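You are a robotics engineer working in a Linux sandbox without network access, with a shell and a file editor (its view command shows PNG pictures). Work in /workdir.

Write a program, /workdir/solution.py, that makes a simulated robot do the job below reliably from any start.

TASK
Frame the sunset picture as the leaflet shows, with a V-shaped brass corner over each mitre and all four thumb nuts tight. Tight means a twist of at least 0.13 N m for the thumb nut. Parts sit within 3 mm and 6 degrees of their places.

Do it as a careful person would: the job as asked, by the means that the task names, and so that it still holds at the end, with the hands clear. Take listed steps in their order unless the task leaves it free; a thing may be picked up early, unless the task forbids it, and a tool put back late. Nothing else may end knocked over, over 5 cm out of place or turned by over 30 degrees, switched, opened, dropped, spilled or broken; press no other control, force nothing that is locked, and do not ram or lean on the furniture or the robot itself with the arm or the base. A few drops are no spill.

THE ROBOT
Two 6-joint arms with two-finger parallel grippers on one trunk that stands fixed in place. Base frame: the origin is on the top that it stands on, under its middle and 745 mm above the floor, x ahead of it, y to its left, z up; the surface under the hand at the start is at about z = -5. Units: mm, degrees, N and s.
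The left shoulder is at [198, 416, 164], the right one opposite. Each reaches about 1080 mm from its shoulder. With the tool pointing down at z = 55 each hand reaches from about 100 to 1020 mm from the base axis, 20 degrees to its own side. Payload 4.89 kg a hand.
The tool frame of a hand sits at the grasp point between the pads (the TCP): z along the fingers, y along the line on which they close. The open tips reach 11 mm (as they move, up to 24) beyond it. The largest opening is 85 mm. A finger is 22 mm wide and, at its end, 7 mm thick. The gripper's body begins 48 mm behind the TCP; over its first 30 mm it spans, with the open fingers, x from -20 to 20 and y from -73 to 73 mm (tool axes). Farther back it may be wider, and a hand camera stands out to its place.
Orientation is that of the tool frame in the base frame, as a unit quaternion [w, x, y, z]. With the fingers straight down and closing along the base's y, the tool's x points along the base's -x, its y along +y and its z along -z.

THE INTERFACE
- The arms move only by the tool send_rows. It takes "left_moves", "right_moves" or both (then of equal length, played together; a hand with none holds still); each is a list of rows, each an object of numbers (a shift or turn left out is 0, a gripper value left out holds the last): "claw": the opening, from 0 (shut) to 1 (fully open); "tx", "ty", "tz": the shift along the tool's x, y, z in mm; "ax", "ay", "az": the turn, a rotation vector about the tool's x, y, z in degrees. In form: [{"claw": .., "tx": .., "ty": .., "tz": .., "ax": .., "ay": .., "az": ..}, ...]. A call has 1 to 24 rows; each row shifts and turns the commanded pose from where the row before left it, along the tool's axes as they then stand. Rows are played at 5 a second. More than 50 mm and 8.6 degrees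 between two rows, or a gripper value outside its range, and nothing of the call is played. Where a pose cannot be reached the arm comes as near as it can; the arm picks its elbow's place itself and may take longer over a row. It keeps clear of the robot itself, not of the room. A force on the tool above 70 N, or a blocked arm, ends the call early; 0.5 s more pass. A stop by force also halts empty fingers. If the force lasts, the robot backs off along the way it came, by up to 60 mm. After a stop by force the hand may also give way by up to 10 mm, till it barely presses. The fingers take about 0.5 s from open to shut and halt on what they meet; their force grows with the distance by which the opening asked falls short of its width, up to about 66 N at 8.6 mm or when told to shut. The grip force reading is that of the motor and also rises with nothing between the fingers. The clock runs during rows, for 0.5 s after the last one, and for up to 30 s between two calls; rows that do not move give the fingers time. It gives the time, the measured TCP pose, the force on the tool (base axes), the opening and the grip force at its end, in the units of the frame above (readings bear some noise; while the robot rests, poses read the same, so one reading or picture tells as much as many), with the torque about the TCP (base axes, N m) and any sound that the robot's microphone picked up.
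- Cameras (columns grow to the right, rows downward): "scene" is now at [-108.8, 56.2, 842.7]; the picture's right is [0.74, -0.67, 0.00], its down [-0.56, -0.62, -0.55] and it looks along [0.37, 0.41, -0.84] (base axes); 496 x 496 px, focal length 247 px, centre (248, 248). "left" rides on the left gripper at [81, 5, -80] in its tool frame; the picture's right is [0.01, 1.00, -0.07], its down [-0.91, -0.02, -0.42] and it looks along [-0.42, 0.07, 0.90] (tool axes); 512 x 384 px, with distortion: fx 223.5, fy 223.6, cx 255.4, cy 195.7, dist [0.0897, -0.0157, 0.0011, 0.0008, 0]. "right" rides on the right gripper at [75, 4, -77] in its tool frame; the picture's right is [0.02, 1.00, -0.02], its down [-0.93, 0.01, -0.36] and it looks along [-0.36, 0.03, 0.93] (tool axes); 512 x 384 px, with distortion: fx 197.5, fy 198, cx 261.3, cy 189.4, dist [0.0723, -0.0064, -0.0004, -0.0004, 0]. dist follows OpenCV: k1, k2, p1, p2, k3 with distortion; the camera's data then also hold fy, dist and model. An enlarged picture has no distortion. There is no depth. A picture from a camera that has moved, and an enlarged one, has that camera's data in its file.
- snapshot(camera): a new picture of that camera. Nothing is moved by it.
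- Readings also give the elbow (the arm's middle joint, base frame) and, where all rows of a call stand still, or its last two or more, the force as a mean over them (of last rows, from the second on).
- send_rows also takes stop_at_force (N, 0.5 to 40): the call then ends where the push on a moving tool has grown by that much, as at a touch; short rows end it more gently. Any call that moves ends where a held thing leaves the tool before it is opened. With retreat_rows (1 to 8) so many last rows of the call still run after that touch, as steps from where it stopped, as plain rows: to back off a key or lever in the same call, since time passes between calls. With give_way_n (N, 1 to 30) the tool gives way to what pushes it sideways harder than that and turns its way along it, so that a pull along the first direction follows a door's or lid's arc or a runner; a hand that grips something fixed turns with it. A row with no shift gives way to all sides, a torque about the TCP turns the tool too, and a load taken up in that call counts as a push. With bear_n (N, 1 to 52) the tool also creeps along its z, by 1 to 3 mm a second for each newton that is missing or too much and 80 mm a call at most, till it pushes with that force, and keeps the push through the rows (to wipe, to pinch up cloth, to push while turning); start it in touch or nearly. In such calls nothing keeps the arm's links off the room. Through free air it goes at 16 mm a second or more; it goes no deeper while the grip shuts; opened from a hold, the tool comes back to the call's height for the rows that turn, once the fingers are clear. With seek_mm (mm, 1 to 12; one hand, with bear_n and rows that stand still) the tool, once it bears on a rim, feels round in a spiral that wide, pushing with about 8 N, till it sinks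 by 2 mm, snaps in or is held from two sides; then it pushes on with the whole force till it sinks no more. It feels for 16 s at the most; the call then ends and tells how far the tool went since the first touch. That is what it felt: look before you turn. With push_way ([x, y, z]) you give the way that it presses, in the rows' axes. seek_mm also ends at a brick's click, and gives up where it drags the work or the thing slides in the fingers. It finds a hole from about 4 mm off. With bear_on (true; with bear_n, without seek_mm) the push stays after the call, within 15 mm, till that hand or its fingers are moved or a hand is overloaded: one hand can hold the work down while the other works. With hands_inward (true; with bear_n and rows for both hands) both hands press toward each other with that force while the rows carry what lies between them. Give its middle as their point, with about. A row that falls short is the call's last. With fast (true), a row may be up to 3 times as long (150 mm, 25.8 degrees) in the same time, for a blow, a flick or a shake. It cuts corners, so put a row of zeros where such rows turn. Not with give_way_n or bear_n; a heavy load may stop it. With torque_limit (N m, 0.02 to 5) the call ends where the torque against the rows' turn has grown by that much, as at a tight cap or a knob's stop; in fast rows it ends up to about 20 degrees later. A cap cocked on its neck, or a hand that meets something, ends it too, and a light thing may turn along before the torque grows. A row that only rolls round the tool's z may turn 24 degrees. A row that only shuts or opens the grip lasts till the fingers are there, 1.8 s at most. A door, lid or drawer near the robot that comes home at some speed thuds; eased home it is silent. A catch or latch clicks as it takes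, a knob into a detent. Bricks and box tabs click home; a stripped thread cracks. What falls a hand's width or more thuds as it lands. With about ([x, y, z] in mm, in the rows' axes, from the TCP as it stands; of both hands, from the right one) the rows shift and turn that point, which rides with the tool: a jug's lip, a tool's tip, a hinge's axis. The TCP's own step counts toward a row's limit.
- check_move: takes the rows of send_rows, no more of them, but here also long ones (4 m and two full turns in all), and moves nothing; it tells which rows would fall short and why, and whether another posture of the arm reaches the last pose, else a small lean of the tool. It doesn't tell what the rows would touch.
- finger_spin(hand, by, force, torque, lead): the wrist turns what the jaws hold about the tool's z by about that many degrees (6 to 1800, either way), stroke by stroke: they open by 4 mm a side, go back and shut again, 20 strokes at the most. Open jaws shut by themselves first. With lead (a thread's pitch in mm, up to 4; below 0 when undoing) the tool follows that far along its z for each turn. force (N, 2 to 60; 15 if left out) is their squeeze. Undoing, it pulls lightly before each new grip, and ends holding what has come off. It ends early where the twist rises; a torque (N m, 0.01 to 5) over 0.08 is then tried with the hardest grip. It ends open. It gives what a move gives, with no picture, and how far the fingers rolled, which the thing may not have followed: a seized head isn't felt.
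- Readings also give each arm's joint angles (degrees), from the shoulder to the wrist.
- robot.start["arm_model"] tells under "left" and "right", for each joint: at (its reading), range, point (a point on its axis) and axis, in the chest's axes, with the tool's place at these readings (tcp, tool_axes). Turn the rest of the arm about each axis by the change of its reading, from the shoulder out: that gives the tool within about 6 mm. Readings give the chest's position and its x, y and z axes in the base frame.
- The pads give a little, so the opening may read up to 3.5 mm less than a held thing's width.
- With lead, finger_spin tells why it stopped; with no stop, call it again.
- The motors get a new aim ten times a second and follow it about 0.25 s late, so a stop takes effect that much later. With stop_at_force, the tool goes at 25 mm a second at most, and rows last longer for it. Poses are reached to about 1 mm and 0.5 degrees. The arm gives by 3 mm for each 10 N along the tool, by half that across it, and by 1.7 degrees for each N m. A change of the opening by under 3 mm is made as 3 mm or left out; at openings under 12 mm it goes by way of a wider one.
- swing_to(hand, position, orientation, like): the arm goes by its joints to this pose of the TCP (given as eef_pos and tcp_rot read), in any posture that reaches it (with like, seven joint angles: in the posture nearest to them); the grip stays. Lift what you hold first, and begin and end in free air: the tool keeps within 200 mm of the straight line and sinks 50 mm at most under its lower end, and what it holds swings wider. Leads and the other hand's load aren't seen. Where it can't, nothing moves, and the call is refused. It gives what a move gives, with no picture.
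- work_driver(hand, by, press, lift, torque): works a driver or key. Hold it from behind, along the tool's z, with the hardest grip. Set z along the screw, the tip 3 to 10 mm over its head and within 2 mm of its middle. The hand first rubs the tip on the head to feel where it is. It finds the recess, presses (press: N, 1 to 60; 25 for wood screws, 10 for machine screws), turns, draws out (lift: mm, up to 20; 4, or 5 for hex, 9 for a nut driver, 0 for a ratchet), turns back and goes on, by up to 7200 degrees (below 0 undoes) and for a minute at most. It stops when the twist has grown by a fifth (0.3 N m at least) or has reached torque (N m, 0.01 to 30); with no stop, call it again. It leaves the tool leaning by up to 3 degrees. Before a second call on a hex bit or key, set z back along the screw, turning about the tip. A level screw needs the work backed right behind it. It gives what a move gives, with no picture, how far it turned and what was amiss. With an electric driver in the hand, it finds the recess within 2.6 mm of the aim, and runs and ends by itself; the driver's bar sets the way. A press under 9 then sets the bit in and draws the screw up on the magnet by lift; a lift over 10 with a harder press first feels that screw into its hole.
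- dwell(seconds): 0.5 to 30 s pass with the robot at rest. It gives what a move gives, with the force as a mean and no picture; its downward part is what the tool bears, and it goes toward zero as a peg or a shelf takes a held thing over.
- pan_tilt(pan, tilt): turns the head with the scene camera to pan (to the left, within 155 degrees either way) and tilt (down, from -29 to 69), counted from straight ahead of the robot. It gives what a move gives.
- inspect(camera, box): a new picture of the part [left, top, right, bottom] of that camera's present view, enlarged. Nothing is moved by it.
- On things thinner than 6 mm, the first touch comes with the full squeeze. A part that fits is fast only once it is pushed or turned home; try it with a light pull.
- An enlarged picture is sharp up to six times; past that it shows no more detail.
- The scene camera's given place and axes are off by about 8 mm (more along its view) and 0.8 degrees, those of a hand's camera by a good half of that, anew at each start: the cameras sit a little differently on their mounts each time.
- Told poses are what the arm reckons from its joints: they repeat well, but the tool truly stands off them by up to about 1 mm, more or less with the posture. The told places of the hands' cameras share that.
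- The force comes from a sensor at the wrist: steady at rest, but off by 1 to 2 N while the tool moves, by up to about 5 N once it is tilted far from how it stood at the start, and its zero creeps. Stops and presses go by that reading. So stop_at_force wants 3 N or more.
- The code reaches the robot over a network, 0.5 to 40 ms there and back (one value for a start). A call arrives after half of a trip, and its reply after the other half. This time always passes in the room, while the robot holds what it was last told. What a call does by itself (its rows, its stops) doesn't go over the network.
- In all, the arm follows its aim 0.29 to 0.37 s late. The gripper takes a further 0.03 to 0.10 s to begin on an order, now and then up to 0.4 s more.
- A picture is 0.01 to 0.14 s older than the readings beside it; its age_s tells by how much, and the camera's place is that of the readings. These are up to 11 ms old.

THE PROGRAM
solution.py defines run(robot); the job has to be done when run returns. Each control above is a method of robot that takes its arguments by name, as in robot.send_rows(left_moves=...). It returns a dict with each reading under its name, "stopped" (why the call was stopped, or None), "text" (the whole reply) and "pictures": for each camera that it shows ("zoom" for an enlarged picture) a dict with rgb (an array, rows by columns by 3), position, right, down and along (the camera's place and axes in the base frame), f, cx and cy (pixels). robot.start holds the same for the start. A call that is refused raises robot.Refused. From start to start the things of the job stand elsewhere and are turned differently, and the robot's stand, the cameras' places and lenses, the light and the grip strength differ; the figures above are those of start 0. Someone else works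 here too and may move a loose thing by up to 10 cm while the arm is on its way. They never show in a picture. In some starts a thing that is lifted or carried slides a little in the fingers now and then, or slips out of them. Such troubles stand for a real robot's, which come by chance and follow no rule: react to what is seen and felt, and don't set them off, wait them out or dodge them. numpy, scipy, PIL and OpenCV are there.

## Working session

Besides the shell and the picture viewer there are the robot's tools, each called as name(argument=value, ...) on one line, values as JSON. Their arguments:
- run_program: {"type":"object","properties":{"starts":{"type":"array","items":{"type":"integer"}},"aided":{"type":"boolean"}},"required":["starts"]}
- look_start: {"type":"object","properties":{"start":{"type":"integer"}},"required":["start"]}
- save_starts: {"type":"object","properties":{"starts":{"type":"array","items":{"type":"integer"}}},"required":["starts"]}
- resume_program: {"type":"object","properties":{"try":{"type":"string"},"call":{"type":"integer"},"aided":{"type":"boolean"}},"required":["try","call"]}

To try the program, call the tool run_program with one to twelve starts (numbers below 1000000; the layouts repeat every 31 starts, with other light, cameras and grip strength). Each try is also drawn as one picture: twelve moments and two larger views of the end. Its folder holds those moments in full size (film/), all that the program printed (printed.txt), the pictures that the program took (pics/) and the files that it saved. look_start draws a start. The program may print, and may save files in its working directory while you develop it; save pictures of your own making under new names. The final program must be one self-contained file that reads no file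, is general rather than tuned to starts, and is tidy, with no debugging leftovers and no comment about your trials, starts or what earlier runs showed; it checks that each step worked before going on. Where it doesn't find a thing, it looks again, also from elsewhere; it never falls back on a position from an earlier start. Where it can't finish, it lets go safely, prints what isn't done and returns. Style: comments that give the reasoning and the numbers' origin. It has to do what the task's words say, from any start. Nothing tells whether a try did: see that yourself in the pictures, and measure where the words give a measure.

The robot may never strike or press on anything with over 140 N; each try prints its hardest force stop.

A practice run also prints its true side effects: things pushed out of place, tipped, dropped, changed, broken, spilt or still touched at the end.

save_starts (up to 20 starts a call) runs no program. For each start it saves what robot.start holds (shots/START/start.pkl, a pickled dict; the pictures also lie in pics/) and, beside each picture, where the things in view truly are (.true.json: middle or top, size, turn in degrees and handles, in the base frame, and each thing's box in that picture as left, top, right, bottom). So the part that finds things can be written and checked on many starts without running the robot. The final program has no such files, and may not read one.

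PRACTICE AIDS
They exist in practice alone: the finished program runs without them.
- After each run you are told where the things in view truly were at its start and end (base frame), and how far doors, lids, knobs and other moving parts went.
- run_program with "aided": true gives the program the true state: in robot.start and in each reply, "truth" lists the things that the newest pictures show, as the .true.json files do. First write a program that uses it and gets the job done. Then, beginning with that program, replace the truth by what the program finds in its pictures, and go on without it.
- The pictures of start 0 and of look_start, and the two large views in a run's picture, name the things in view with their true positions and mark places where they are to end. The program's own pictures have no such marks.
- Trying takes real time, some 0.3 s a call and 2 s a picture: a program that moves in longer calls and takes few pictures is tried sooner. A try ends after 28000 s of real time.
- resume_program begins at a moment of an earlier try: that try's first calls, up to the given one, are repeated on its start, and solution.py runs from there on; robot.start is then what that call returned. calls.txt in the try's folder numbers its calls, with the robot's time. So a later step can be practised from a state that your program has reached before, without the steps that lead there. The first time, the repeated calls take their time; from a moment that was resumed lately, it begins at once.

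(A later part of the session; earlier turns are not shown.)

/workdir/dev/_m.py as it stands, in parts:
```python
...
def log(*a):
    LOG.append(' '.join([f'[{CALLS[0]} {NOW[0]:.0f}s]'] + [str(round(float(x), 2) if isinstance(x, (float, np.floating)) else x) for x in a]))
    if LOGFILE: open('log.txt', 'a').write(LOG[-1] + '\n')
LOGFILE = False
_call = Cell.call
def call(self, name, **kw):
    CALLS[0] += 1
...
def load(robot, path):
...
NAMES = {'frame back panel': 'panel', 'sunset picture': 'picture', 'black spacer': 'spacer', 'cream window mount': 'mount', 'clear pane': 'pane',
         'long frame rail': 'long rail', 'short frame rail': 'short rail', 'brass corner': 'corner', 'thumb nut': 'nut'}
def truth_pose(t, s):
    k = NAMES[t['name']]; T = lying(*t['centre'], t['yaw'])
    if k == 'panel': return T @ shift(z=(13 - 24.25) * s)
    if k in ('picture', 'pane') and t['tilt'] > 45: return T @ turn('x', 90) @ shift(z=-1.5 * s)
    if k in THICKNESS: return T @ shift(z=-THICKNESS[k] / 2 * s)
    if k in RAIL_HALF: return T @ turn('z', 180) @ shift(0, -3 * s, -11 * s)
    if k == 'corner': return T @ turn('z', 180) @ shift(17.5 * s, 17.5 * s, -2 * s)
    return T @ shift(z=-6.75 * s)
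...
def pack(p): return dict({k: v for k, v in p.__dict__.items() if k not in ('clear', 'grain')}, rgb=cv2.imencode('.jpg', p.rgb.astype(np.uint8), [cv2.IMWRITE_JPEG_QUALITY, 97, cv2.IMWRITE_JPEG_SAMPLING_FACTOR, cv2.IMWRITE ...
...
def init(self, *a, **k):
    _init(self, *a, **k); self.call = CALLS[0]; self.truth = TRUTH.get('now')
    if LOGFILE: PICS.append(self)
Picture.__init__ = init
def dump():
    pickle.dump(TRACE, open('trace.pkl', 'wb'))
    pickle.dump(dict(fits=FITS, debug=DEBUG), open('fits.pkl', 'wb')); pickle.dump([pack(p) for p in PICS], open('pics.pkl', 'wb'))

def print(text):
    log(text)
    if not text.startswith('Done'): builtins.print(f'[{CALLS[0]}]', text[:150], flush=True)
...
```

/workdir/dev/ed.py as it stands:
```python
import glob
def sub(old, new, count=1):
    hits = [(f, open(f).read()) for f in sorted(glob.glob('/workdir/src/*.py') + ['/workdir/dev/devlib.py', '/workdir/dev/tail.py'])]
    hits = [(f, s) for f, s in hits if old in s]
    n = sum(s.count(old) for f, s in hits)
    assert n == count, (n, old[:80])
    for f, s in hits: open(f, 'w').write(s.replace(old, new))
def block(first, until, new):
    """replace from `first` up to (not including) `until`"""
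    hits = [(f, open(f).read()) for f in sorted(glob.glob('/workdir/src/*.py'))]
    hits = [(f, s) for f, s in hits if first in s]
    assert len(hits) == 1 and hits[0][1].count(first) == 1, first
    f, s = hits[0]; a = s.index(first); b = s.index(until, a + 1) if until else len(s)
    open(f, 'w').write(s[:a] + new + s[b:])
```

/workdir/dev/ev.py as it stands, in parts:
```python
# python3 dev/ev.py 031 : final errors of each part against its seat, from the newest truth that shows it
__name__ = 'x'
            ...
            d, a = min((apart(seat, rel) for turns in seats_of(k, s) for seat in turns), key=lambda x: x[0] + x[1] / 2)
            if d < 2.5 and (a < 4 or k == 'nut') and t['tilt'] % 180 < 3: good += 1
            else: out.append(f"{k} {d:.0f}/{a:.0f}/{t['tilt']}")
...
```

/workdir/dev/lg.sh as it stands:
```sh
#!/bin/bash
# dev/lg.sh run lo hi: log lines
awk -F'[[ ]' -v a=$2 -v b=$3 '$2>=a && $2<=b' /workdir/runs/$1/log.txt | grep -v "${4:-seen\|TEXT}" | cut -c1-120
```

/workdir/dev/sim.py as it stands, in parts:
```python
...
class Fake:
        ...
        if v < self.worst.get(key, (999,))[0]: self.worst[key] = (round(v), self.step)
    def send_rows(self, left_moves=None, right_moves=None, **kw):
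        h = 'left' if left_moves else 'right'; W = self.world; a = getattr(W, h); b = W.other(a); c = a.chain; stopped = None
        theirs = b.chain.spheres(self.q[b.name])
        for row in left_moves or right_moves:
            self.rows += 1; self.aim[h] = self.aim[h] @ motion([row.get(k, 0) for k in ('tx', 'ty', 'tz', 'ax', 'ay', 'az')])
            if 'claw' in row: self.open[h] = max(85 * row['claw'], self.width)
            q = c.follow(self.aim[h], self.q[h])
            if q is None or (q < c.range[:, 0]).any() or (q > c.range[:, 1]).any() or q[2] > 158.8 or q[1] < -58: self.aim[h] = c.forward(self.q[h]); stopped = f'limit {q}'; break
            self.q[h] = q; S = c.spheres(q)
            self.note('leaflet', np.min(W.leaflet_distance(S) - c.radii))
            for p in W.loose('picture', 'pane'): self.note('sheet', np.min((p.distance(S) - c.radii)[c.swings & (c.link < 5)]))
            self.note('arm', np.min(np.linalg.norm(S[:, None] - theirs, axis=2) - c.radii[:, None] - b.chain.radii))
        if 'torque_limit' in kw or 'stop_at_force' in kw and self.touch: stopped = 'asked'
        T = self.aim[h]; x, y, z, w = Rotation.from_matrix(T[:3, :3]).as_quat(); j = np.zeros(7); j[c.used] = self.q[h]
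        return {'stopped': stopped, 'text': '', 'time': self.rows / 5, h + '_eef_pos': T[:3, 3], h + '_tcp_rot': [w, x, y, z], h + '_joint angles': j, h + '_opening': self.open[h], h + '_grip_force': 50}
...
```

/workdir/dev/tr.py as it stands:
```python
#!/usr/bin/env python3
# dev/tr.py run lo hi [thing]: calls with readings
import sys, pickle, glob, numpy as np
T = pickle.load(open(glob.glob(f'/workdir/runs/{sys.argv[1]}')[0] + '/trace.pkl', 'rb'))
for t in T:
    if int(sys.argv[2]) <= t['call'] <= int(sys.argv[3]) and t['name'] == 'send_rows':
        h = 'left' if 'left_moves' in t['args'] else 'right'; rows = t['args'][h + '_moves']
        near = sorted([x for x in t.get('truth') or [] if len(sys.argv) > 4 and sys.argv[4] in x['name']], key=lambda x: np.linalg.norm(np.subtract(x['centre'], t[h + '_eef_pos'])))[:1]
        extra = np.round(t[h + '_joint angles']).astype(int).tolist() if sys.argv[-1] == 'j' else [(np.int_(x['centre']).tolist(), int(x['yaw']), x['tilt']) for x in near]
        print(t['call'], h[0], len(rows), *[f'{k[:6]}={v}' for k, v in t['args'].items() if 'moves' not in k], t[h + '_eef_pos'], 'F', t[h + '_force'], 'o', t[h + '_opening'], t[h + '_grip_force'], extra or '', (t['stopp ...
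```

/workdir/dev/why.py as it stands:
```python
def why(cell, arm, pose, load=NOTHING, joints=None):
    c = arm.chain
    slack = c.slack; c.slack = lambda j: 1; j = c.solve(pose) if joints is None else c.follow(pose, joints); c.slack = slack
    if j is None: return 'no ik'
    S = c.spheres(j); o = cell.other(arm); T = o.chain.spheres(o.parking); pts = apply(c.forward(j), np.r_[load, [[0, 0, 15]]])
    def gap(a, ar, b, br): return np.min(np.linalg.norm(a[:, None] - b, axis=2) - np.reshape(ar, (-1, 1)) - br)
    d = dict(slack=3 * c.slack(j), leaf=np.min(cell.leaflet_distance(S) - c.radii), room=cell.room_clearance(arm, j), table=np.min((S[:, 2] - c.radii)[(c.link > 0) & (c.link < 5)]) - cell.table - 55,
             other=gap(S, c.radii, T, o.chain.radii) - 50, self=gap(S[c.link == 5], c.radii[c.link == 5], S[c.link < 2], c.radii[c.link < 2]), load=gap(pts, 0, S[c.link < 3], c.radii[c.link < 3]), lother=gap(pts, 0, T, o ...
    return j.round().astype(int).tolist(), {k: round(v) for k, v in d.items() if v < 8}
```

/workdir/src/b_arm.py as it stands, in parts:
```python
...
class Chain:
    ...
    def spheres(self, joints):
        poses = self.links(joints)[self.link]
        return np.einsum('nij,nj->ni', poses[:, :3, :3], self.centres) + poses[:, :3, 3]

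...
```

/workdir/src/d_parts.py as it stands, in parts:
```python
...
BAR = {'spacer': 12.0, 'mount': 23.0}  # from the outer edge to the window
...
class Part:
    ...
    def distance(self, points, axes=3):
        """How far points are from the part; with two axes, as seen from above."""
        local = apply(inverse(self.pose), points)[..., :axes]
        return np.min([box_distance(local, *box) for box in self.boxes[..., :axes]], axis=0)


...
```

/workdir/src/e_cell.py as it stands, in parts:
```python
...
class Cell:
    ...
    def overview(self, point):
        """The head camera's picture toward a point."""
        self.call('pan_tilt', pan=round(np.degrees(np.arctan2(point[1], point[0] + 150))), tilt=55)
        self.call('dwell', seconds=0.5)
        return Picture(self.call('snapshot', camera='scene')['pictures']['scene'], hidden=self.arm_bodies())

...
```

```bash
cd /workdir && python3 - <<'E'
exec(open('dev/ed.py').read())
sub("    if LOGFILE: PICS.append(self)\n","    if LOGFILE:\n        PICS.append(self)\n        if len(PICS) > 12: PICS[-13] = pack(PICS[-13])\n")
sub("pickle.dump([pack(p) for p in PICS]","pickle.dump([p if isinstance(p, dict) else pack(p) for p in PICS]")
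s=open('dev/ev.py').read()
s=s.replace("if d < 2.5 and (a < 4 or k == 'nut') and","if (d < 2.5 and (a < 4 or k == 'nut') or k == 'pane' and t['tilt'] > 177 and d < 4.5) and").replace("t['tilt'] % 180 < 3","min(t['tilt'], 180 - t['tilt'] if k == 'pane' else 99) < 3")
open('dev/ev.py','w').write(s)
E
grep -h Trouble runs/036_start{137,148,182}/log.txt; dev/lg.sh 036_start130 100 126 | cut -c1-330; python3 dev/tr.py 036_start130 118 125 j | cut -c1-250
```

```text
[247 462s] Trouble with a long rail: the back panel is not where it was.
[282 518s] Trouble with a long rail: the back panel cannot be measured.
[366 741s] Trouble with a long rail: the long rail has moved.
[152 283s] Trouble with the spacer: the spacer does not go down.
[255 462s] Trouble with a long rail: the long rail is not where it seemed to be.
[259 468s] Trouble with a long rail: the long rail is not where it seemed to be.
[255 449s] Trouble with a long rail: the long rail is not where it seemed to be.
[274 478s] Trouble with a long rail: no long rail is in sight.
[100 214s] panel [ 0.   -0.53  0.04] 0.96
[101 214s] peaks [57.75] [54.51] 2.76 54.51
[105 222s] foot short 0.05
[116 257s] touch 0.84 0
[119 264s] touch 0.94 0
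[120 266s] Done: the picture.
[120 266s] STEP 3 finding the pane
[122 270s] Trouble with finding the pane: the left arm: a pose is out of reach.
[125 274s] Trouble with finding the pane: the left arm: a pose is out of reach.
118 r 4 [235.9, 318.7, 75.1] F [-0.2, -0.2, 0.0] o 0.0 39.3 [66, 43, 0, 71, 113, 90, 148] 
119 r 15 stop_a=3 [235.6, 318.7, 37.3] F [0.0, -0.4, 1.3] o 0.0 39.9 [66, 45, 0, 73, 118, 90, 148] row 15: the force on the tool changed by as m
120 r 5 [235.5, 318.3, 77.1] F [-0.3, -0.3, -0.4] o 0.0 39.7 [66, 43, 0, 71, 113, 90, 148] 
121 l 13 [-14.3, 711.9, 392.0] F [0.1, -0.1, 0.0] o 85.3 0.1 [-129, -28, 0, 103, 74, 92, -24] 
122 l 3 [-110.9, 713.8, 428.6] F [0.4, 0.0, -0.3] o 85.3 0.0 [-144, -22, 0, 96, 73, 90, -24] 
123 r 2 [235.5, 318.4, 76.9] F [0.1, 0.0, -0.4] o 0.0 39.7 [66, 43, 0, 71, 113, 90, 148] 
124 l 11 [-8.2, 718.8, 385.3] F [0.8, -0.4, 0.2] o 85.3 0.2 [-128, -27, 0, 104, 74, 90, -8] 
125 l 3 [-111.6, 713.3, 428.1] F [1.0, -0.1, -0.5] o 85.3 0.1 [-144, -22, 0, 96, 73, 90, -24] 
```

```bash
cd /workdir && dev/lg.sh 036_start134 322 347 | cut -c1-330; python3 dev/tr.py 036_start134 328 332 j | cut -c1-250
```

```text
[324 579s] measure short rail [ 0.97 -0.64  0.    0.    0.   -0.93] 0.98
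[324 579s] plan short rail left lean 0 [ 0.82 12.6 ]
[327 584s] measure short rail [ 0.17 -0.43 -0.   -0.    0.    0.09] 0.95
[330 586s] measure short rail [ 0.03  0.07 -0.   -0.   -0.    0.  ] 1.0
[331 588s] Trouble with a short rail: the left arm: a pose is out of reach.
[334 592s] plan short rail left lean 0 [ 0.71 12.6 ]
[338 601s] measure short rail [ 0.83 -0.15  0.   -0.   -0.    1.05] 0.87
[338 601s] plan short rail left lean 0 [ 0.74 12.6 ]
[342 612s] measure short rail [ 0.31 -0.01 -0.   -0.   -0.    0.03] 0.95
[345 614s] measure short rail [-0.46  0.02 -0.   -0.   -0.   -0.  ] 1.0
[346 616s] Trouble with a short rail: the left arm: a pose is out of reach.
328 l 2 [39.6, -266.5, 54.5] F [0.0, -0.3, 0.3] o 34.5 0.1 [80, 35, 0, 88, 123, 90, -90] 
329 l 1 [39.5, -266.4, 54.5] F [0.0, -0.6, 0.3] o 34.5 0.0 [80, 35, 0, 88, 123, 90, -90] 
331 l 4 stop_a=4.0 [39.6, -266.7, 42.0] F [-0.6, 0.2, 0.4] o 34.5 0.0 [80, 36, 0, 88, 125, 90, -90] 
332 l 2 [39.6, -266.6, 42.1] F [-0.5, 0.0, 0.4] o 34.5 0.1 [80, 36, 0, 88, 125, 90, -90] 
```

```bash
cd /workdir && cat > dev/t32.py <<'E'
exec(open('/workdir/dev/off.py').read()); exec(open('/workdir/dev/why.py').read())
for run,st,call in (('036_start130',3,122),('036_start134',9,331),('036_start177',6,571)):
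    cell=load(None,f'/workdir/runs/{run}/state_{st}.pkl')
    T=pickle.load(open(f'/workdir/runs/{run}/trace.pkl','rb'))
    t=[t for t in T if t['call']==call][0]; cell.readings.update(t)
    print([l for l in t['text'].split('\n') if 'reach' in l])
    a,b=cell.left,cell.right
    A,B=a.chain.spheres(a.joints),b.chain.spheres(b.joints)
    D=np.linalg.norm(A[:,None]-B,axis=2)-a.chain.radii[:,None]-b.chain.radii
    i,j=np.unravel_index(D.argmin(),D.shape); print(cell.working.name, D.min(),a.chain.link[i],A[i],a.chain.radii[i],b.chain.link[j],B[j], b.joints)
    print(why(cell,a,a.pose))
E
python3 dev/t32.py;  python3 dev/tr.py 036_start130 106 118 j | cut -c1-200
```

```text
[]
right 52.73969903161458 0 [ 90.97 462.43 164.2 ] 62 5 [214.41 400.39 176.94] [ 66.4  42.8  70.7 113.2  89.9 148.4]
([-144, -22, 96, 73, 90, -24], {})
["left hand out of reach, approached as far as the arm can: row 4 (row 4: the arm would meet the robot's body; short by 4.0 mm and 0.0 degrees)"]
left 16.612353392670144 5 [  48.59 -316.32  117.75] 22 0 [  60.14 -420.09  124.1 ] [-143.8  -23.8   96.2   72.4   90.1  -23.7]
([80, 36, 88, 125, 90, -90], {'other': -33})
["left hand out of reach, approached as far as the arm can: row 14 (row 14: the arm would meet the robot's body; short by 3.0 mm and 0.0 degrees)"]
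left 476.25544995307234 5 [ 24.05 172.15 321.95] 42 2 [ 202.86 -324.65  552.79] [-143.9  -23.8   96.1   72.2   90.   -23.6]
([64, -36, 150, 88, 106, -150], {})
106 l 3 [276.3, 359.7, 129.0] F [0.6, -0.5, 1.1] o 38.2 0.5 [-16, -12, 0, 132, 85, 94, -96] 
107 l 15 [322.4, 366.5, 51.1] F [0.4, -0.7, 1.0] o 38.2 0.0 [-15, 3, 0, 133, 101, 94, -95] 
108 l 4 stop_a=3 [324.4, 366.8, 42.3] F [0.1, -1.2, 2.5] o 38.2 0.0 [-15, 5, 0, 133, 103, 94, -95] row 4: the force on the tool changed by as mu
109 l 6 [333.6, 367.9, 42.9] F [0.4, -0.7, 0.9] o 38.2 0.1 [-14, 6, 0, 132, 102, 94, -95] 
110 l 2 [361.7, 371.5, 84.6] F [0.1, -0.6, 0.7] o 38.2 0.1 [-14, 4, 0, 125, 94, 93, -95] 
111 l 24 [-38.2, 750.2, 388.9] F [0.6, -0.1, -0.2] o 85.3 0.0 [-129, -21, 0, 100, 75, 90, -32] 
112 l 3 [-105.8, 705.5, 429.4] F [1.2, 0.3, -0.1] o 85.3 0.2 [-144, -24, 0, 96, 72, 90, -24] 
113 r 24 [521.3, -409.8, 236.6] F [0.7, -0.7, 0.2] o 0.0 39.5 [-16, -5, 0, 111, 106, 90, 80] 
114 r 23 [294.8, 328.2, 76.1] F [0.1, 0.0, -0.3] o 0.0 39.4 [63, 46, 0, 65, 111, 90, 145] 
115 r 1 [294.9, 328.0, 75.1] F [0.2, -0.2, -0.2] o 0.0 39.1 [63, 46, 0, 65, 111, 90, 145] 
116 r 15 stop_a=3 [294.6, 327.6, 37.2] F [-0.2, -0.4, 1.2] o 0.0 40.4 [63, 48, 0, 67, 116, 90, 145] row 15: the force on the tool changed by as m
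117 r 5 [295.1, 328.3, 76.9] F [0.1, -0.2, -0.5] o 0.0 39.0 [63, 46, 0, 65, 111, 90, 145] 
118 r 4 [235.9, 318.7, 75.1] F [-0.2, -0.2, 0.0] o 0.0 39.3 [66, 43, 0, 71, 113, 90, 148] 
```

```bash
cd /workdir && dev/lg.sh 036_start177 120 335 | grep -v "measure \|plan \|grip\|seen" | cut -c1-160; echo; dev/lg.sh 036_start173 222 290 | grep -v "measure \|plan \|grip\|seen" | cut -c1-160; echo;  dev/lg.sh 036_start137 232 370 | grep -v "plan \|grip\|seen" | cut -c1-160
```

```text
[141 260s] panel [-0.24 -0.92 -0.19] 0.91
[142 262s] in hand [ 0.19  0.16  0.04  0.36  0.09 -0.1 ] 0.98
[144 267s] short 5.05 [0.3 0.1 0.3]
[148 275s] touch -0.27 0
[151 282s] touch -0.47 0
[152 284s] Done: the spacer.
[152 284s] STEP 5 the window mount
[175 317s] panel [-2.87 -0.03  0.14] 0.55
[178 321s] panel [ 23.36 -10.9   -7.96] 0.86
[184 327s] panel [ 1.42 -0.24  0.03] 0.52
[187 331s] panel [20.8  -4.26 -7.22] 0.82
[187 331s] Trouble with the window mount: the back panel cannot be measured.
[214 372s] panel [-0.76 -0.33  0.01] 0.5
[218 376s] panel [ 14.03 -11.44  -4.42] 0.89
[224 382s] panel [-0.28  0.02  0.08] 0.44
[227 385s] panel [13.23 -5.5  -5.6 ] 0.85
[227 385s] Trouble with the window mount: the back panel cannot be measured.
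[253 422s] panel [ 1.84 -0.59  0.01] 0.53
[256 427s] panel [15.12 -6.32 -5.83] 0.9
[262 435s] panel [-0.71 -0.06  0.12] 0.48
[265 439s] panel [15.19 -5.14 -5.67] 0.84
[265 439s] Trouble with the window mount: the back panel cannot be measured.
[298 492s] panel [ 0.48  0.95 -1.15] 0.23
[301 496s] panel [126.6  -63.98 -15.05] 0.88
[307 502s] panel [ 0.1  -0.51 -0.07] 0.83
[308 504s] in hand [ 0.21  0.34  0.19 -0.72  0.1  -0.11] 0.99
[310 508s] short 2.56 [-0.2  1.   0.7]
[314 517s] touch -0.6 15
[317 524s] touch -1.05 30
[318 526s] Done: the window mount.
[318 526s] STEP 6 the pane
[322 530s] rack [261.1 488.3  -8.5   6.6   0. ] 0.51
[322 530s] plans [(14, 1, 0, 1), (10, 1, 15, 1), (6, 1, 25, 1)]
[329 548s] Trouble with the pane: the left arm ended 9 mm and 3 degrees off its aim.
[332 553s] Trouble letting go: the left arm ended 16 mm and 5 degrees off its aim.

[233 406s] panel [0.55 0.47 0.34] 0.67
[236 412s] panel [0.42 0.37 0.28] 0.62
[236 412s] Trouble with a long rail: the back panel is not where it was.
[262 459s] panel [0.41 0.53 0.31] 0.67
[265 463s] panel [0.35 0.71 0.29] 0.59
[265 463s] Trouble with a long rail: the back panel is not where it was.
[278 490s] rescue long rail False 4.0
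[284 502s] spot [484.8 259.8  -0.4 130.4   0. ] 0.77
[290 518s] straddle long rail 26.02 1.15

[235 448s] panel [0.59 0.36 0.3 ] 0.44
[238 452s] panel [4.21 0.81 0.19] 0.64
[244 458s] panel [-1.57 -1.48  1.07] 0.49
[247 462s] panel [-0.19 -0.12  0.  ] 0.59
[247 462s] Trouble with a long rail: the back panel is not where it was.
[255 479s] measure long rail [-0.95 -0.23  0.    0.    0.   -0.25] 0.97
[258 484s] measure long rail [-0.54 -0.03 -0.    0.   -0.    0.06] 1.0
[261 486s] measure long rail [-0.02 -0.11 -0.    0.    0.    0.02] 1.0
[270 498s] panel [-1.61 -1.46  1.13] 0.5
[273 504s] panel [-4.19 -0.71 -0.04] 0.74
[279 512s] panel [0.62 0.57 0.17] 0.49
[282 518s] panel [ 0.07  0.11 -0.07] 0.72
[282 518s] Trouble with a long rail: the back panel cannot be measured.
[294 541s] measure long rail [ 0.87  0.72 -0.   -0.    0.   -0.84] 0.96
[294 541s] rescue long rail False 4.0
[301 560s] spot [135.9 194.9  -7.7  88.9   0. ] 0.97
[307 575s] straddle long rail 26.05 1.52
[320 598s] measure long rail [-0.26  0.16  0.   -0.   -0.    0.35] 0.98
[323 634s] measure long rail [-0.32 -0.5  -0.   -0.    0.    0.04] 0.99
[326 637s] measure long rail [-0.44  0.35 -0.   -0.    0.   -0.02] 1.0
[335 650s] panel [0.74 0.37 0.25] 0.45
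[338 657s] panel [-0.04  0.18  0.07] 0.72
[344 671s] panel [ 0.64 -0.96  1.  ] 0.61
[345 673s] in hand [-0.78  0.18  4.13 -0.11 -0.18 -0.15] 0.92
[349 686s] short 0.06 [-0.3  1.3  1.2]
[354 696s] panel [-0.58 -0.45 -0.38] 0.76
[354 696s] seat long rail [0.18 0.42 0.2 ] 0.66
[354 696s] Done: a long rail.
[354 696s] STEP 8 a long rail
[360 706s] measure long rail [ 0.48  0.65 -0.    0.    0.    0.12] 0.95
[363 734s] measure long rail [-0.21  0.18 -0.   -0.    0.   -0.07] 1.0
[366 741s] measure long rail [-1.61 -0.62 -0.   -0.    0.   -0.2 ] 0.15
[366 741s] Trouble with a long rail: the long rail has moved.
```

```bash
cd /workdir && cat dev/fits.py; cat dev/pp.py | head -30
```

```text
# python3 dev/fits.py run [indices|all] [cols]
import sys
exec(open('/workdir/dev/off.py').read())
def loadfits(run):
    D=pickle.load(open(glob.glob(f'/workdir/runs/{run}*/fits.pkl')[0],'rb'))
    for f in D['fits']:
        f['pictures']=[unpack(d) for d in f['pictures']]; f['outline']=Outline(*f['outline'])
    return D
def overlay(f,p,pose=None):
    o=f['outline'].moved(f['result'][0] if pose is None else pose); mask=p.open_view(f['hidden'])
    seen,found,px,nrm=find_edges(p,o,f['reaches'][-1],mask)
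    at,d=p.project(o.points); miss=np.abs(np.sum((at-px)*nrm,1)*d/p.focal[0])
    good=found&(miss<0.7)
    im=draw(p,o[seen&~good],o.points[good],col=(255,0,0)); im[mask==0]=im[mask==0]*0.7+np.array([0,0,60])
    cv2.putText(im,f"{f['call']} {f['result'][1]:.2f}",(3,14),0,.5,(255,0,255)); return im
if __name__=='__main__':
    D=loadfits(sys.argv[1]); calls=[int(c) for c in sys.argv[2].split(',')] if len(sys.argv)>2 and sys.argv[2]!='all' else None
    sheet([overlay(f,p) for f in D['fits'] if calls is None or f['call'] in calls for p in f['pictures']],c=int(sys.argv[3]) if len(sys.argv)>3 else 3)
#!/usr/bin/env python3
# dev/pp.py run call call ... [-c cols] [-s scale]: montage of the program's pictures (nearest at or after call) -> dev/m.png ; 'l' lists
import sys, pickle, cv2, numpy as np
a = sys.argv[1:]; cols, sc = 3, 1.0
if '-c' in a: i = a.index('-c'); cols = int(a[i+1]); del a[i:i+2]
if '-s' in a: i = a.index('-s'); sc = float(a[i+1]); del a[i:i+2]
import glob
run = glob.glob(f'/workdir/runs/{a[0]}')[0]
pics = pickle.load(open(run + '/pics.pkl', 'rb'))
if a[1] == 'l': print([p['call'] for p in pics]); sys.exit()
if a[1] == 't':
    last = {}
    for p in pics:
        now = sorted((tuple(np.round(t['centre']).astype(int).tolist()), round(t['yaw']), round(t['tilt'])) for t in p['truth'] or [] if a[2] in t['name'])
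        if (len(a) < 4 or int(a[3]) <= p['call'] <= int(a[4])) and now and now != last: print(p['call'], now)
        last = now
    sys.exit()
sel = []
for c in a[1:]:
    if '-' in c[1:]: lo, hi = map(int, c.split('-')); sel += [p for p in pics if lo <= p['call'] <= hi]
    elif int(c) < 0: sel.append(pics[int(c)])
    else: sel.append(min(pics, key=lambda p: abs(p['call'] - int(c))))
ims = []
for p in sel:
    im = cv2.imdecode(p['rgb'], 1)[..., ::-1].copy(); im = cv2.resize(im, (int(512*sc), int(384*sc)), interpolation=cv2.INTER_AREA if sc < 1 else cv2.INTER_CUBIC)
    cv2.putText(im, str(p['call']), (3, 14), 0, .5, (0, 255, 255), 1); ims.append(im)
cols = min(cols, len(ims))
while len(ims) % cols: ims.append(ims[0]*0)
cv2.imwrite('/workdir/dev/m.png', np.vstack([np.hstack(ims[i:i+cols]) for i in range(0, len(ims), cols)]))
```

```bash
cd /workdir && python3 dev/pp.py 036_start177 t panel 150 340; python3 dev/tr.py 036_start177 168 180 j | cut -c1-170; python3 dev/fits.py 036_start173 233,236,262,265
```

```text
155 [((281, 16, 16), -180, 0)]
175 [((264, 27, 16), 174, 0)]
178 [((258, 27, 16), 172, 0)]
184 [((243, 33, 16), 167, 0)]
187 [((238, 34, 16), 165, 0)]
211 [((237, 34, 16), 165, 0)]
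214 [((227, 48, 16), 161, 0)]
224 [((216, 58, 16), 155, 0)]
253 [((205, 70, 16), 149, 0)]
262 [((194, 82, 16), 144, 0)]
274 [((131, 208, 16), 129, 0)]
168 l 20 [312.1, 57.6, 84.4] F [0.5, 2.8, 5.9] o 24.0 94.5 [32, 8, 0, 121, 115, 81, 31] 
169 l 1 [312.5, 57.2, 81.7] F [-0.5, -0.3, 1.9] o 24.0 95.0 [33, 8, 0, 121, 117, 82, 33] 
170 l 1 [312.6, 57.4, 81.7] F [-0.1, -0.2, 1.7] o 24.0 94.5 [33, 8, 0, 121, 117, 82, 33] 
172 l 3 [283.3, 81.3, 82.0] F [2.0, -0.3, 1.5] o 24.0 94.1 [32, 3, 0, 127, 118, 82, 33] 
173 l 1 [283.2, 82.2, 82.2] F [1.8, 1.1, -1.0] o 24.0 94.8 [32, 3, 0, 126, 117, 82, 32] 
174 l 1 [283.2, 82.1, 82.3] F [1.8, 1.4, -0.8] o 24.0 94.7 [32, 3, 0, 126, 117, 82, 32] 
176 l 10 [317.8, -4.6, 243.2] F [0.2, 1.2, 0.0] o 24.0 94.2 [45, 7, 0, 96, 91, 94, -16] 
177 l 1 [317.8, -4.5, 243.0] F [0.1, 1.3, -0.2] o 24.0 95.0 [45, 7, 0, 96, 91, 94, -16] 
179 l 9 [294.2, 63.8, 83.1] F [0.0, 0.1, -0.1] o 24.0 94.6 [34, 6, 0, 122, 116, 83, 26] 
180 l 1 [294.0, 63.8, 83.3] F [0.0, 0.3, -0.3] o 24.0 95.2 [34, 6, 0, 122, 116, 83, 26] 
```

View /workdir/dev/m.png

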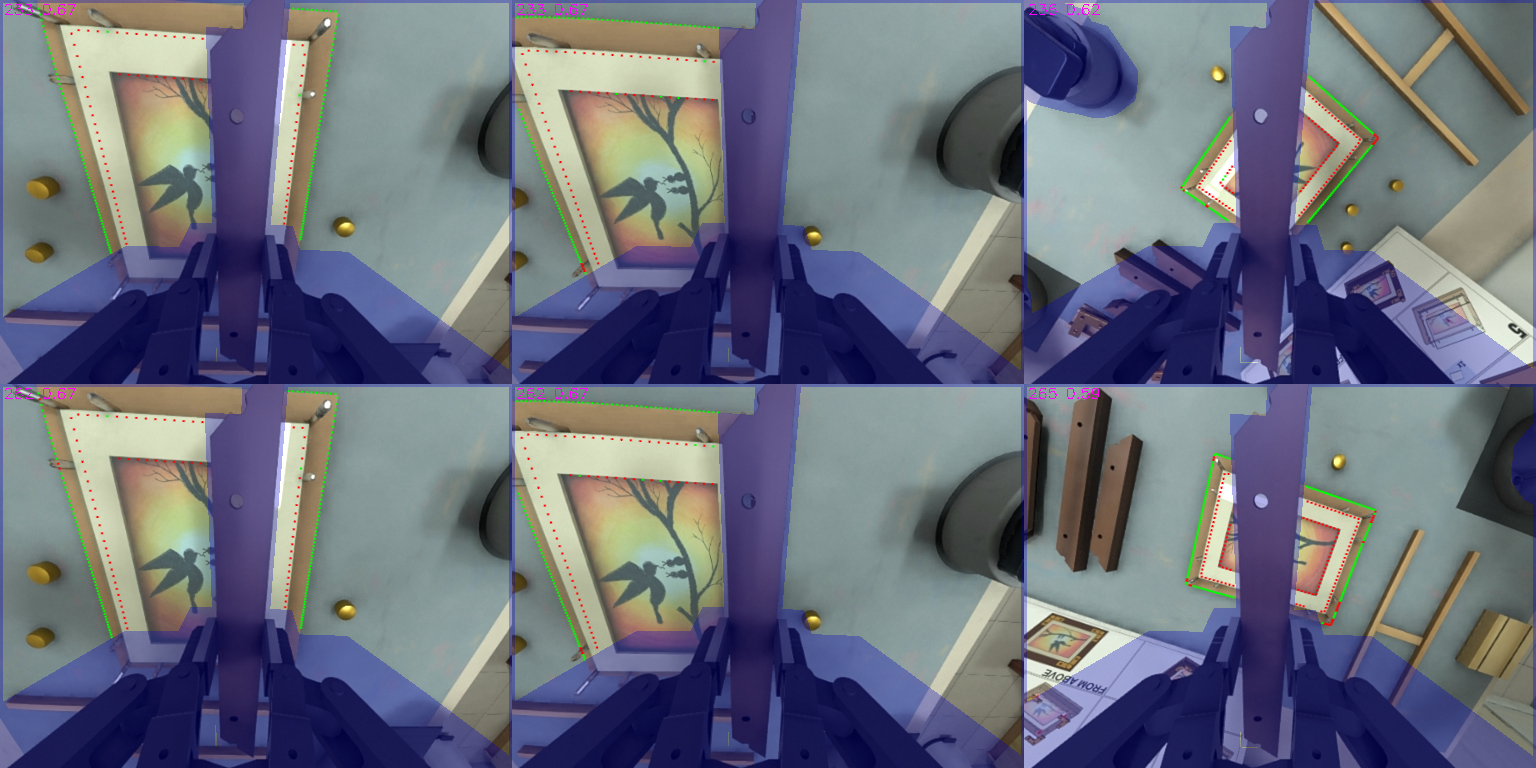

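```bash
cd /workdir && dev/lg.sh 036_start177 153 168 | cut -c1-160; python3 dev/pp.py 036_start177 t mount 150 310; python3 dev/tr.py 036_start177 163 168 | cut -c1-150; python3 dev/pp.py 036_start177 161 164 171 175 214 304 -s 0.8
```

```text
[158 292s] measure mount [ 0.44 -0.16  0.05  0.28  0.05  0.07] 1.0
[158 292s] plan mount left lean 15 [7.45]
[161 298s] measure mount [-0.27 -0.39 -0.   -0.   -0.   -0.  ] 1.0
[164 300s] measure mount [-0.05 -0.21 -0.   -0.    0.    0.  ] 0.9
[166 304s] grip mount 24.0 23.85
171 [((314, -7, 51), 1, 18)]
175 [((284, 17, 52), 0, 18)]
178 [((261, -37, 213), -62, 20)]
181 [((286, -1, 54), -7, 17)]
184 [((261, 27, 53), -7, 17)]
187 [((236, -25, 214), -63, 19)]
195 [((224, 316, 5), -84, 0)]
211 [((263, 2, 53), -14, 19)]
214 [((242, 33, 54), -14, 19)]
218 [((279, -5, 214), 5, 21)]
221 [((250, 15, 54), -19, 19)]
224 [((231, 47, 54), -18, 19)]
227 [((267, 10, 215), 5, 21)]
235 [((225, 311, 5), -82, 0)]
250 [((233, 24, 54), -25, 19)]
253 [((219, 57, 54), -25, 19)]
256 [((267, 80, 215), 73, 22)]
259 [((220, 34, 53), -31, 19)]
262 [((207, 68, 54), -31, 19)]
265 [((256, 91, 216), 72, 21)]
274 [((245, 278, 24), -63, 16)]
295 [((225, 93, 62), 144, 1)]
298 [((195, 82, 62), 144, 0)]
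301 [((274, 133, 224), 142, 12)]
304 [((163, 212, 62), 129, 0)]
307 [((131, 208, 62), 129, 1)]
163 l 1 [288.0, 322.4, 46.3] F [-0.1, 0.7, 0.4] o 34.0 0.0  
165 l 6 stop_a=4.0 [288.1, 322.3, 24.9] F [0.1, 1.2, 0.3] o 34.0 0.1  
166 l 1 [288.0, 322.2, 25.0] F [0.2, 1.3, 1.6] o 24.0 94.4  
167 l 5 [287.8, 322.8, 63.7] F [-1.4, 2.9, -5.3] o 24.0 95.0  
168 l 20 [312.1, 57.6, 84.4] F [0.5, 2.8, 5.9] o 24.0 94.5  
```

View /workdir/dev/m.png

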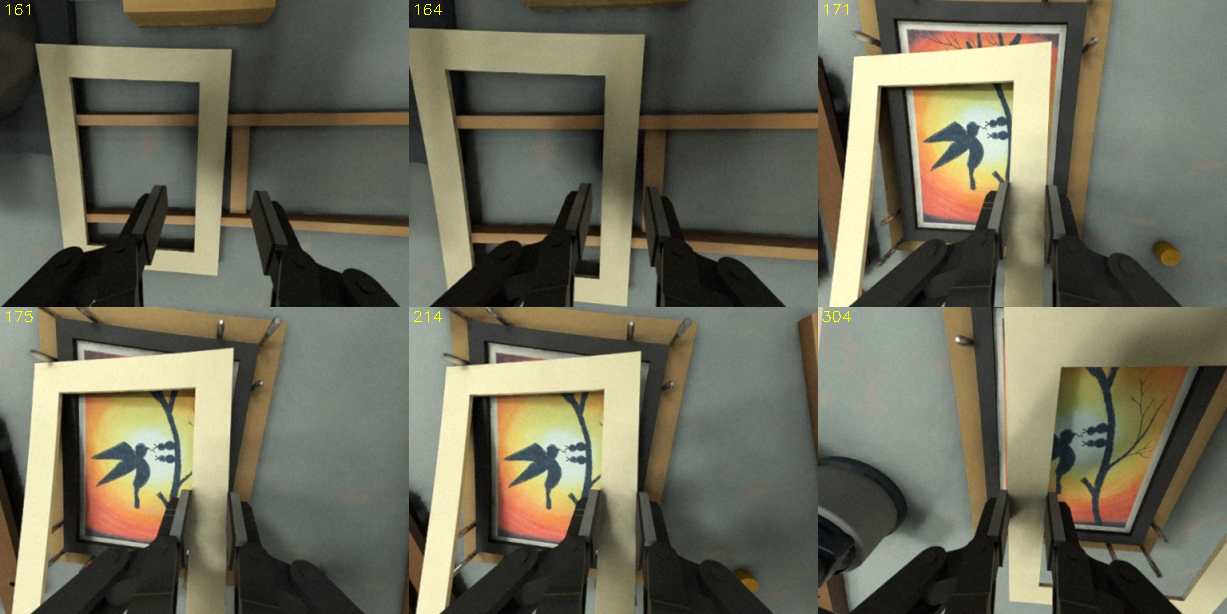

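```bash
cd /workdir && for f in runs/03[456]*/log.txt; do awk -v f=$f '/\] plan /{p=$0; lean=($0 !~ /lean 0/)} /\] grip /{if(lean) g=p; else g=""} /in hand/{if(g!="") {print substr(f,6,12), substr(g,1,50), "|", $0}; g=""}' $f; done | cut -c1-170; python3 - <<'E'
import pickle,numpy as np
T=pickle.load(open('/workdir/runs/036_start177/trace.pkl','rb'))
for t in T:
    if t['call'] in (166,167,168,206,207,208,245,246,247): print(t['call'],t['left_eef_pos'],t['left_force'],t['left_wrist_torque'],t['left_joint angles'])
for t in T:
    if t['call'] in (164,171): print([x for x in t['truth'] if 'mount' in x['name']])
E
```

```text
034_start124 [218 352s] plan long rail left lean 15 [7.48 4.6 ] | [232 368s] in hand [-0.04  0.55 -0.01 -0.    0.01  0.03] 0.52
034_start124 [300 470s] plan short rail left lean 15 [7.54] | [314 486s] in hand [ 0.15  0.62 -0.02 -0.02  0.07  0.17] 0.96
034_start135 [167 259s] plan long rail left lean 15 [ 7.59 12.6 | [181 273s] in hand [ 0.31 -0.43 -0.05 -0.01 -0.01  0.05] 0.96
034_start135 [249 370s] plan short rail left lean 15 [7.49] | [264 388s] in hand [ 0.94 -0.2   0.13  0.01 -0.   -0.08] 0.97
034_start135 [507 743s] plan nut left lean 15 [ 7.54 12.6  12.6 | [525 762s] in hand [ 1.59 -0.17  0.22  0.    0.    0.  ] 0.85
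034_start145 [627 968s] plan nut right lean 15 [ 7.49 -1.54] | [646 992s] in hand [-0.32 -0.05 -0.23  0.   -0.   -0.  ] 1.0
034_start145 [727 1134s] plan nut right lean 15 [3.85] | [745 1156s] in hand [ 0.05  0.08 -0.14  0.   -0.    0.  ] 1.0
034_start147 [318 515s] plan corner left lean 30 [-0.58 12.6    | [338 548s] in hand [-0.11  0.07  0.05  0.02  0.14  0.08] 1.0
034_start147 [378 597s] plan corner left lean 15 [7.6] | [396 615s] in hand [-0.4   0.41 -0.15 -0.   -0.    0.07] 0.99
034_start149 [377 605s] plan corner right lean 15 [ 7.44 -0.55] | [397 632s] in hand [ 0.03  0.6  -0.02  0.01 -0.01  0.11] 1.0
034_start149 [409 646s] plan corner right lean 30 [-0.54] | [428 670s] in hand [ 0.3   0.27  0.19  0.05  0.09 -0.09] 0.97
034_start153 [317 522s] plan corner right lean 30 [-0.7   7.48  | [336 541s] in hand [-0.17 -0.19  0.16 -0.02  0.03  0.08] 0.5
034_start153 [348 559s] plan corner right lean 15 [ 7.48 12.6   | [367 580s] in hand [-0.25  0.15  0.02 -0.02 -0.02  0.07] 0.98
035_start137 [219 408s] plan long rail right lean 15 [-2.25 12. | [235 431s] in hand [ 0.38 -0.29  0.14  0.    0.05  0.06] 0.99
035_start137 [313 597s] plan long rail right lean 15 [-1.14] | [329 619s] in hand [ 0.61  0.04  0.26 -0.03  0.09 -0.12] 0.99
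035_start172 [126 245s] plan spacer left lean 30 [0.93] | [152 279s] in hand [-0.08 -0.09  0.06 -0.11  0.03 -0.03] 0.43
035_start172 [184 350s] plan spacer left lean 30 [0.92] | [201 377s] in hand [-1.32  0.19 -0.07  0.8   0.08  0.  ] 0.66
035_start172 [239 457s] plan spacer left lean 30 [0.94] | [256 486s] in hand [-0.89 -0.18  0.02  0.75  0.16 -0.09] 0.9
035_start175 [129 239s] plan spacer left lean 15 [0.73] | [145 260s] in hand [-0.19  0.19 -0.02 -0.9  -0.04  0.35] 0.96
035_start177 [160 290s] plan mount left lean 15 [7.46] | [177 317s] in hand [ 0.57 -0.51  0.03  0.13  0.14 -0.23] 0.24
036_start124 [350 535s] plan short rail left lean 15 [5.07] | [366 557s] in hand [ 0.1   0.8  -0.1  -0.01 -0.    0.08] 0.99
036_start137 [320 598s] plan long rail right lean 15 [-4.19 12. | [345 673s] in hand [-0.78  0.18  4.13 -0.11 -0.18 -0.15] 0.92
036_start148 [128 242s] plan spacer left lean 15 [3.06] | [145 263s] in hand [ 0.17  0.03 -1.98 -4.34 -2.93 -0.58] 0.91
036_start148 [165 306s] plan spacer left lean 15 [7.44] | [181 325s] in hand [-0.54 -0.09  0.02  0.14 -0.05  0.34] 0.71
036_start172 [127 248s] plan spacer left lean 30 [0.75] | [153 282s] in hand [-0.47 -0.05  1.9  -5.62 -7.84 -1.24] 0.8
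036_start174 [128 248s] plan spacer left lean 15 [1.65] | [144 267s] in hand [ 1.29 -0.31 -2.47  3.86 -5.8   0.9 ] 0.93
036_start181 [343 594s] plan corner left lean 15 [ 7.43  2.03 1 | [364 629s] in hand [ 0.23  0.46  0.02 -0.02 -0.03  0.02] 1.0
036_start183 [493 842s] plan corner left lean 15 [2.63] | [514 870s] in hand [ 0.15 -0.24  0.02 -0.01  0.03  0.01] 1.0
166 [288.0, 322.2, 25.0] [0.2, 1.3, 1.6] [-0.19, 0.01, 0.03] [6.0, -11.0, 0.0, 155.0, 140.9, 104.5, -79.0]
167 [287.8, 322.8, 63.7] [-1.4, 2.9, -5.3] [-0.47, -0.65, -0.11] [5.7, -20.3, 0.0, 152.1, 129.7, 104.4, -79.5]
168 [312.1, 57.6, 84.4] [0.5, 2.8, 5.9] [-0.59, 0.41, -0.07] [32.2, 7.9, 0.0, 120.7, 115.2, 80.8, 31.4]
206 [290.2, 320.0, 24.9] [0.4, 0.1, 1.9] [-0.11, 0.19, 0.06] [6.4, -10.3, 0.0, 154.2, 140.3, 104.4, -76.5]
207 [289.7, 320.0, 63.7] [1.0, 0.7, -5.7] [-0.47, -0.64, -0.06] [5.9, -19.8, 0.0, 151.6, 129.6, 103.9, -77.1]
208 [279.6, 65.2, 84.5] [2.6, 1.9, 5.7] [-0.55, 0.63, 0.11] [35.4, 5.7, 0.0, 122.9, 114.0, 83.4, 20.0]
245 [291.8, 317.4, 24.6] [0.8, 0.7, 1.2] [-0.11, 0.06, 0.02] [7.0, -9.6, 0.0, 153.7, 140.2, 104.5, -74.0]
246 [291.8, 317.4, 24.6] [1.0, 1.2, 1.5] [-0.18, 0.21, 0.03] [7.0, -9.6, 0.0, 153.7, 140.3, 104.5, -74.0]
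247 [291.5, 317.5, 64.2] [-0.7, 1.7, -4.4] [-0.41, -0.6, -0.06] [6.6, -19.0, 0.0, 151.1, 129.4, 104.1, -74.6]
[{'name': 'cream window mount', 'centre': [222.0, 320.0, 5.0], 'size': [208.0, 156.0, 3.0], 'yaw': -86.0, 'tilt': 0, 'foot_top_z': [3.0, 6.0]}]
[{'name': 'cream window mount', 'centre': [314.0, -7.0, 51.0], 'size': [208.0, 156.0, 3.0], 'yaw': 1.0, 'tilt': 18, 'foot_top_z': [9.0, 93.0]}]
```

```bash
cd /workdir && cat > dev/t33.py <<'E'
exec(open('/workdir/dev/off.py').read())
import re
for run in sorted(glob.glob('/workdir/runs/03[456]*')):
    if not os.path.exists(run+'/trace.pkl'): continue
    T={t['call']:t for t in pickle.load(open(run+'/trace.pkl','rb'))}
    L=open(run+'/log.txt').read().split('\n')
    for n,l in enumerate(L):
        m=re.match(r'\[(\d+) \d+s\] grip (.*?) \d',l)
        if not m or m[2] in('picture','pane'): continue
        c=int(m[1]); t=T[c+1]; h='left' if 'left_moves' in t['args'] else 'right'
        tr=[T[k]['truth'] for k in range(c-4,c) if T[k]['name']=='snapshot']
        if not tr: continue
        th=[x for x in tr[-1] if NAMES.get(x['name'])==m[2]]
        if not th: continue
        x=min(th,key=lambda x:np.linalg.norm(np.subtract(x['centre'],t[h+'_eef_pos'])))
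        p=Part(m[2],truth_pose(x,1),max(x['size'])/200 if m[2] in BAR else 1)
        d=min(p.distance(np.array([60,s*420,0.]),2) for s in(1,-1))
        hand=next((k[k.index('hand')+4:] for k in L[n:n+8] if 'in hand' in k),'')
        if d<135 or abs(t[h+'_force'][2])>2.5: print(run[-12:],c,m[2],round(d),t[h+'_force'],t[h+'_wrist_torque'],hand)
E
python3 dev/t33.py
```

```text
034_start124 284 short rail 130 [0.0, -0.3, -0.5] [0.04, -0.03, -0.02]  [-0.95  0.41 -0.09  0.   -0.13  0.03] 0.5
034_start124 306 short rail 130 [0.6, 0.4, 0.4] [-0.06, 0.05, 0.03]  [ 0.15  0.62 -0.02 -0.02  0.07  0.17] 0.96
034_start130 108 spacer 112 [0.8, -0.1, -0.5] [0.0, 0.13, 0.01]  [-0.63 -0.04  0.01  0.23  0.09  0.16] 0.92
034_start130 158 spacer 113 [0.9, -0.2, -0.9] [0.03, 0.13, 0.02]  [-0.47 -0.3   0.01  0.07  0.04 -0.02] 0.96
034_start130 208 spacer 113 [0.3, 0.2, -0.5] [-0.03, 0.06, 0.02]  [-0.01 -0.26 -0.02  0.35  0.29  0.01] 0.96
034_start132 94 spacer 119 [-0.4, 0.4, -0.1] [-0.08, -0.05, 0.0]  [ 0.04 -0.18  0.   -0.16 -0.    0.  ] 1.0
034_start135 173 long rail 116 [0.0, -0.6, -1.5] [0.06, 0.02, -0.02]  [ 0.31 -0.43 -0.05 -0.01 -0.01  0.05] 0.96
034_start135 255 short rail 111 [0.5, 0.3, -0.7] [-0.03, 0.03, 0.0]  [ 0.94 -0.2   0.13  0.01 -0.   -0.08] 0.97
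034_start147 95 spacer 131 [-0.3, -0.2, 0.1] [0.01, -0.07, -0.02]  [ 0.61  0.19  0.11  0.19  0.11 -0.  ] 0.98
034_start147 326 corner 100 [-0.2, -0.6, -1.1] [0.02, 0.05, -0.06]  [-0.11  0.07  0.05  0.02  0.14  0.08] 1.0
034_start149 95 spacer 113 [0.2, 0.6, 0.3] [-0.08, 0.02, -0.02]  [ 1.17  0.32 -0.15  0.1   0.01 -0.24] 0.99
034_start149 417 corner 100 [-0.3, 0.9, -1.5] [-0.09, 0.15, -0.03]  [ 0.3   0.27  0.19  0.05  0.09 -0.09] 0.97
034_start153 324 corner 88 [5.5, -2.3, -3.9] [-0.19, -0.5, 0.37]  [-0.17 -0.19  0.16 -0.02  0.03  0.08] 0.5
034_start154 123 spacer 83 [-0.1, -0.1, -1.0] [-0.19, -0.22, 0.02]  [ 0.02  0.63  0.09  0.79 -0.11  0.05] 0.69
035_start130 132 spacer 112 [0.6, 0.2, 0.0] [-0.06, 0.07, 0.01]  [-0.67  0.    0.    0.2   0.16  0.31] 0.97
035_start132 134 spacer 119 [0.0, 0.4, -0.2] [-0.05, -0.01, 0.01]  [ 0.11 -0.41 -0.01 -0.4   0.01  0.2 ] 1.0
035_start134 296 long rail 126 [-0.2, 0.5, -1.2] [-0.07, -0.03, -0.04]  [-0.21  0.47  0.12 -0.   -0.07 -0.31] 0.93
035_start137 390 short rail 110 [0.5, 0.3, -0.1] [-0.06, 0.1, -0.04]  [-0.14 -0.31  0.26  0.01  0.02 -0.07] 0.99
035_start172 135 spacer 91 [1.4, -2.0, -2.5] [0.38, 0.12, 0.09]  [-0.08 -0.09  0.06 -0.11  0.03 -0.03] 0.43
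035_start172 192 spacer 98 [2.6, -1.9, -2.2] [0.36, 0.13, 0.07]  [-1.32  0.19 -0.07  0.8   0.08  0.  ] 0.66
035_start172 247 spacer 100 [1.6, -1.6, -1.9] [0.36, 0.19, 0.1]  [-0.89 -0.18  0.02  0.75  0.16 -0.09] 0.9
035_start175 137 spacer 109 [-0.3, -0.1, -0.8] [-0.04, -0.01, 0.0]  [-0.19  0.19 -0.02 -0.9  -0.04  0.35] 0.96
035_start177 168 mount 77 [0.3, 0.7, -1.6] [-0.18, -0.3, -0.03]  [ 0.57 -0.51  0.03  0.13  0.14 -0.23] 0.24
035_start177 215 mount 100 [1.4, 0.7, -1.5] [-0.1, 0.18, 0.0]  [ 1.03  0.21  0.47  0.89  0.08 -0.1 ] 0.9
036_start124 123 spacer 128 [0.4, 0.3, 0.4] [-0.05, 0.06, -0.01]  [-0.17  0.45  0.02 -0.35 -0.1  -0.07] 0.99
036_start124 282 short rail 130 [0.6, 0.3, 0.8] [-0.05, 0.05, 0.01] 
036_start134 303 long rail 126 [-0.4, -0.1, -1.6] [0.01, -0.06, -0.02]  [ 0.1  -0.14  2.    0.77 -0.29 -0.1 ] 0.92
036_start172 136 spacer 91 [1.0, -2.0, -2.9] [0.28, 0.02, 0.13]  [-0.47 -0.05  1.9  -5.62 -7.84 -1.24] 0.8
036_start172 360 corner 124 [1.0, 0.8, -0.7] [-0.08, 0.15, 0.0]  [ 0.27  0.19 -0.04  0.   -0.01  0.01] 0.98
036_start174 136 spacer 99 [0.5, 0.7, -2.5] [-0.27, 0.01, 0.01]  [ 1.29 -0.31 -2.47  3.86 -5.8   0.9 ] 0.93
036_start177 166 mount 77 [-1.4, 2.9, -5.3] [-0.47, -0.65, -0.11] 
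036_start177 206 mount 76 [1.0, 0.7, -5.7] [-0.47, -0.64, -0.06] 
036_start177 246 mount 75 [-0.7, 1.7, -4.4] [-0.41, -0.6, -0.06] 
036_start177 291 mount 109 [0.8, 1.3, -1.6] [-0.18, 0.11, -0.03]  [ 0.21  0.34  0.19 -0.72  0.1  -0.11] 0.99
036_start181 388 corner 102 [-0.3, -1.0, -0.6] [0.18, -0.07, -0.01]  [-0.06  0.19 -0.09  0.03  0.04 -0.14] 0.96
```

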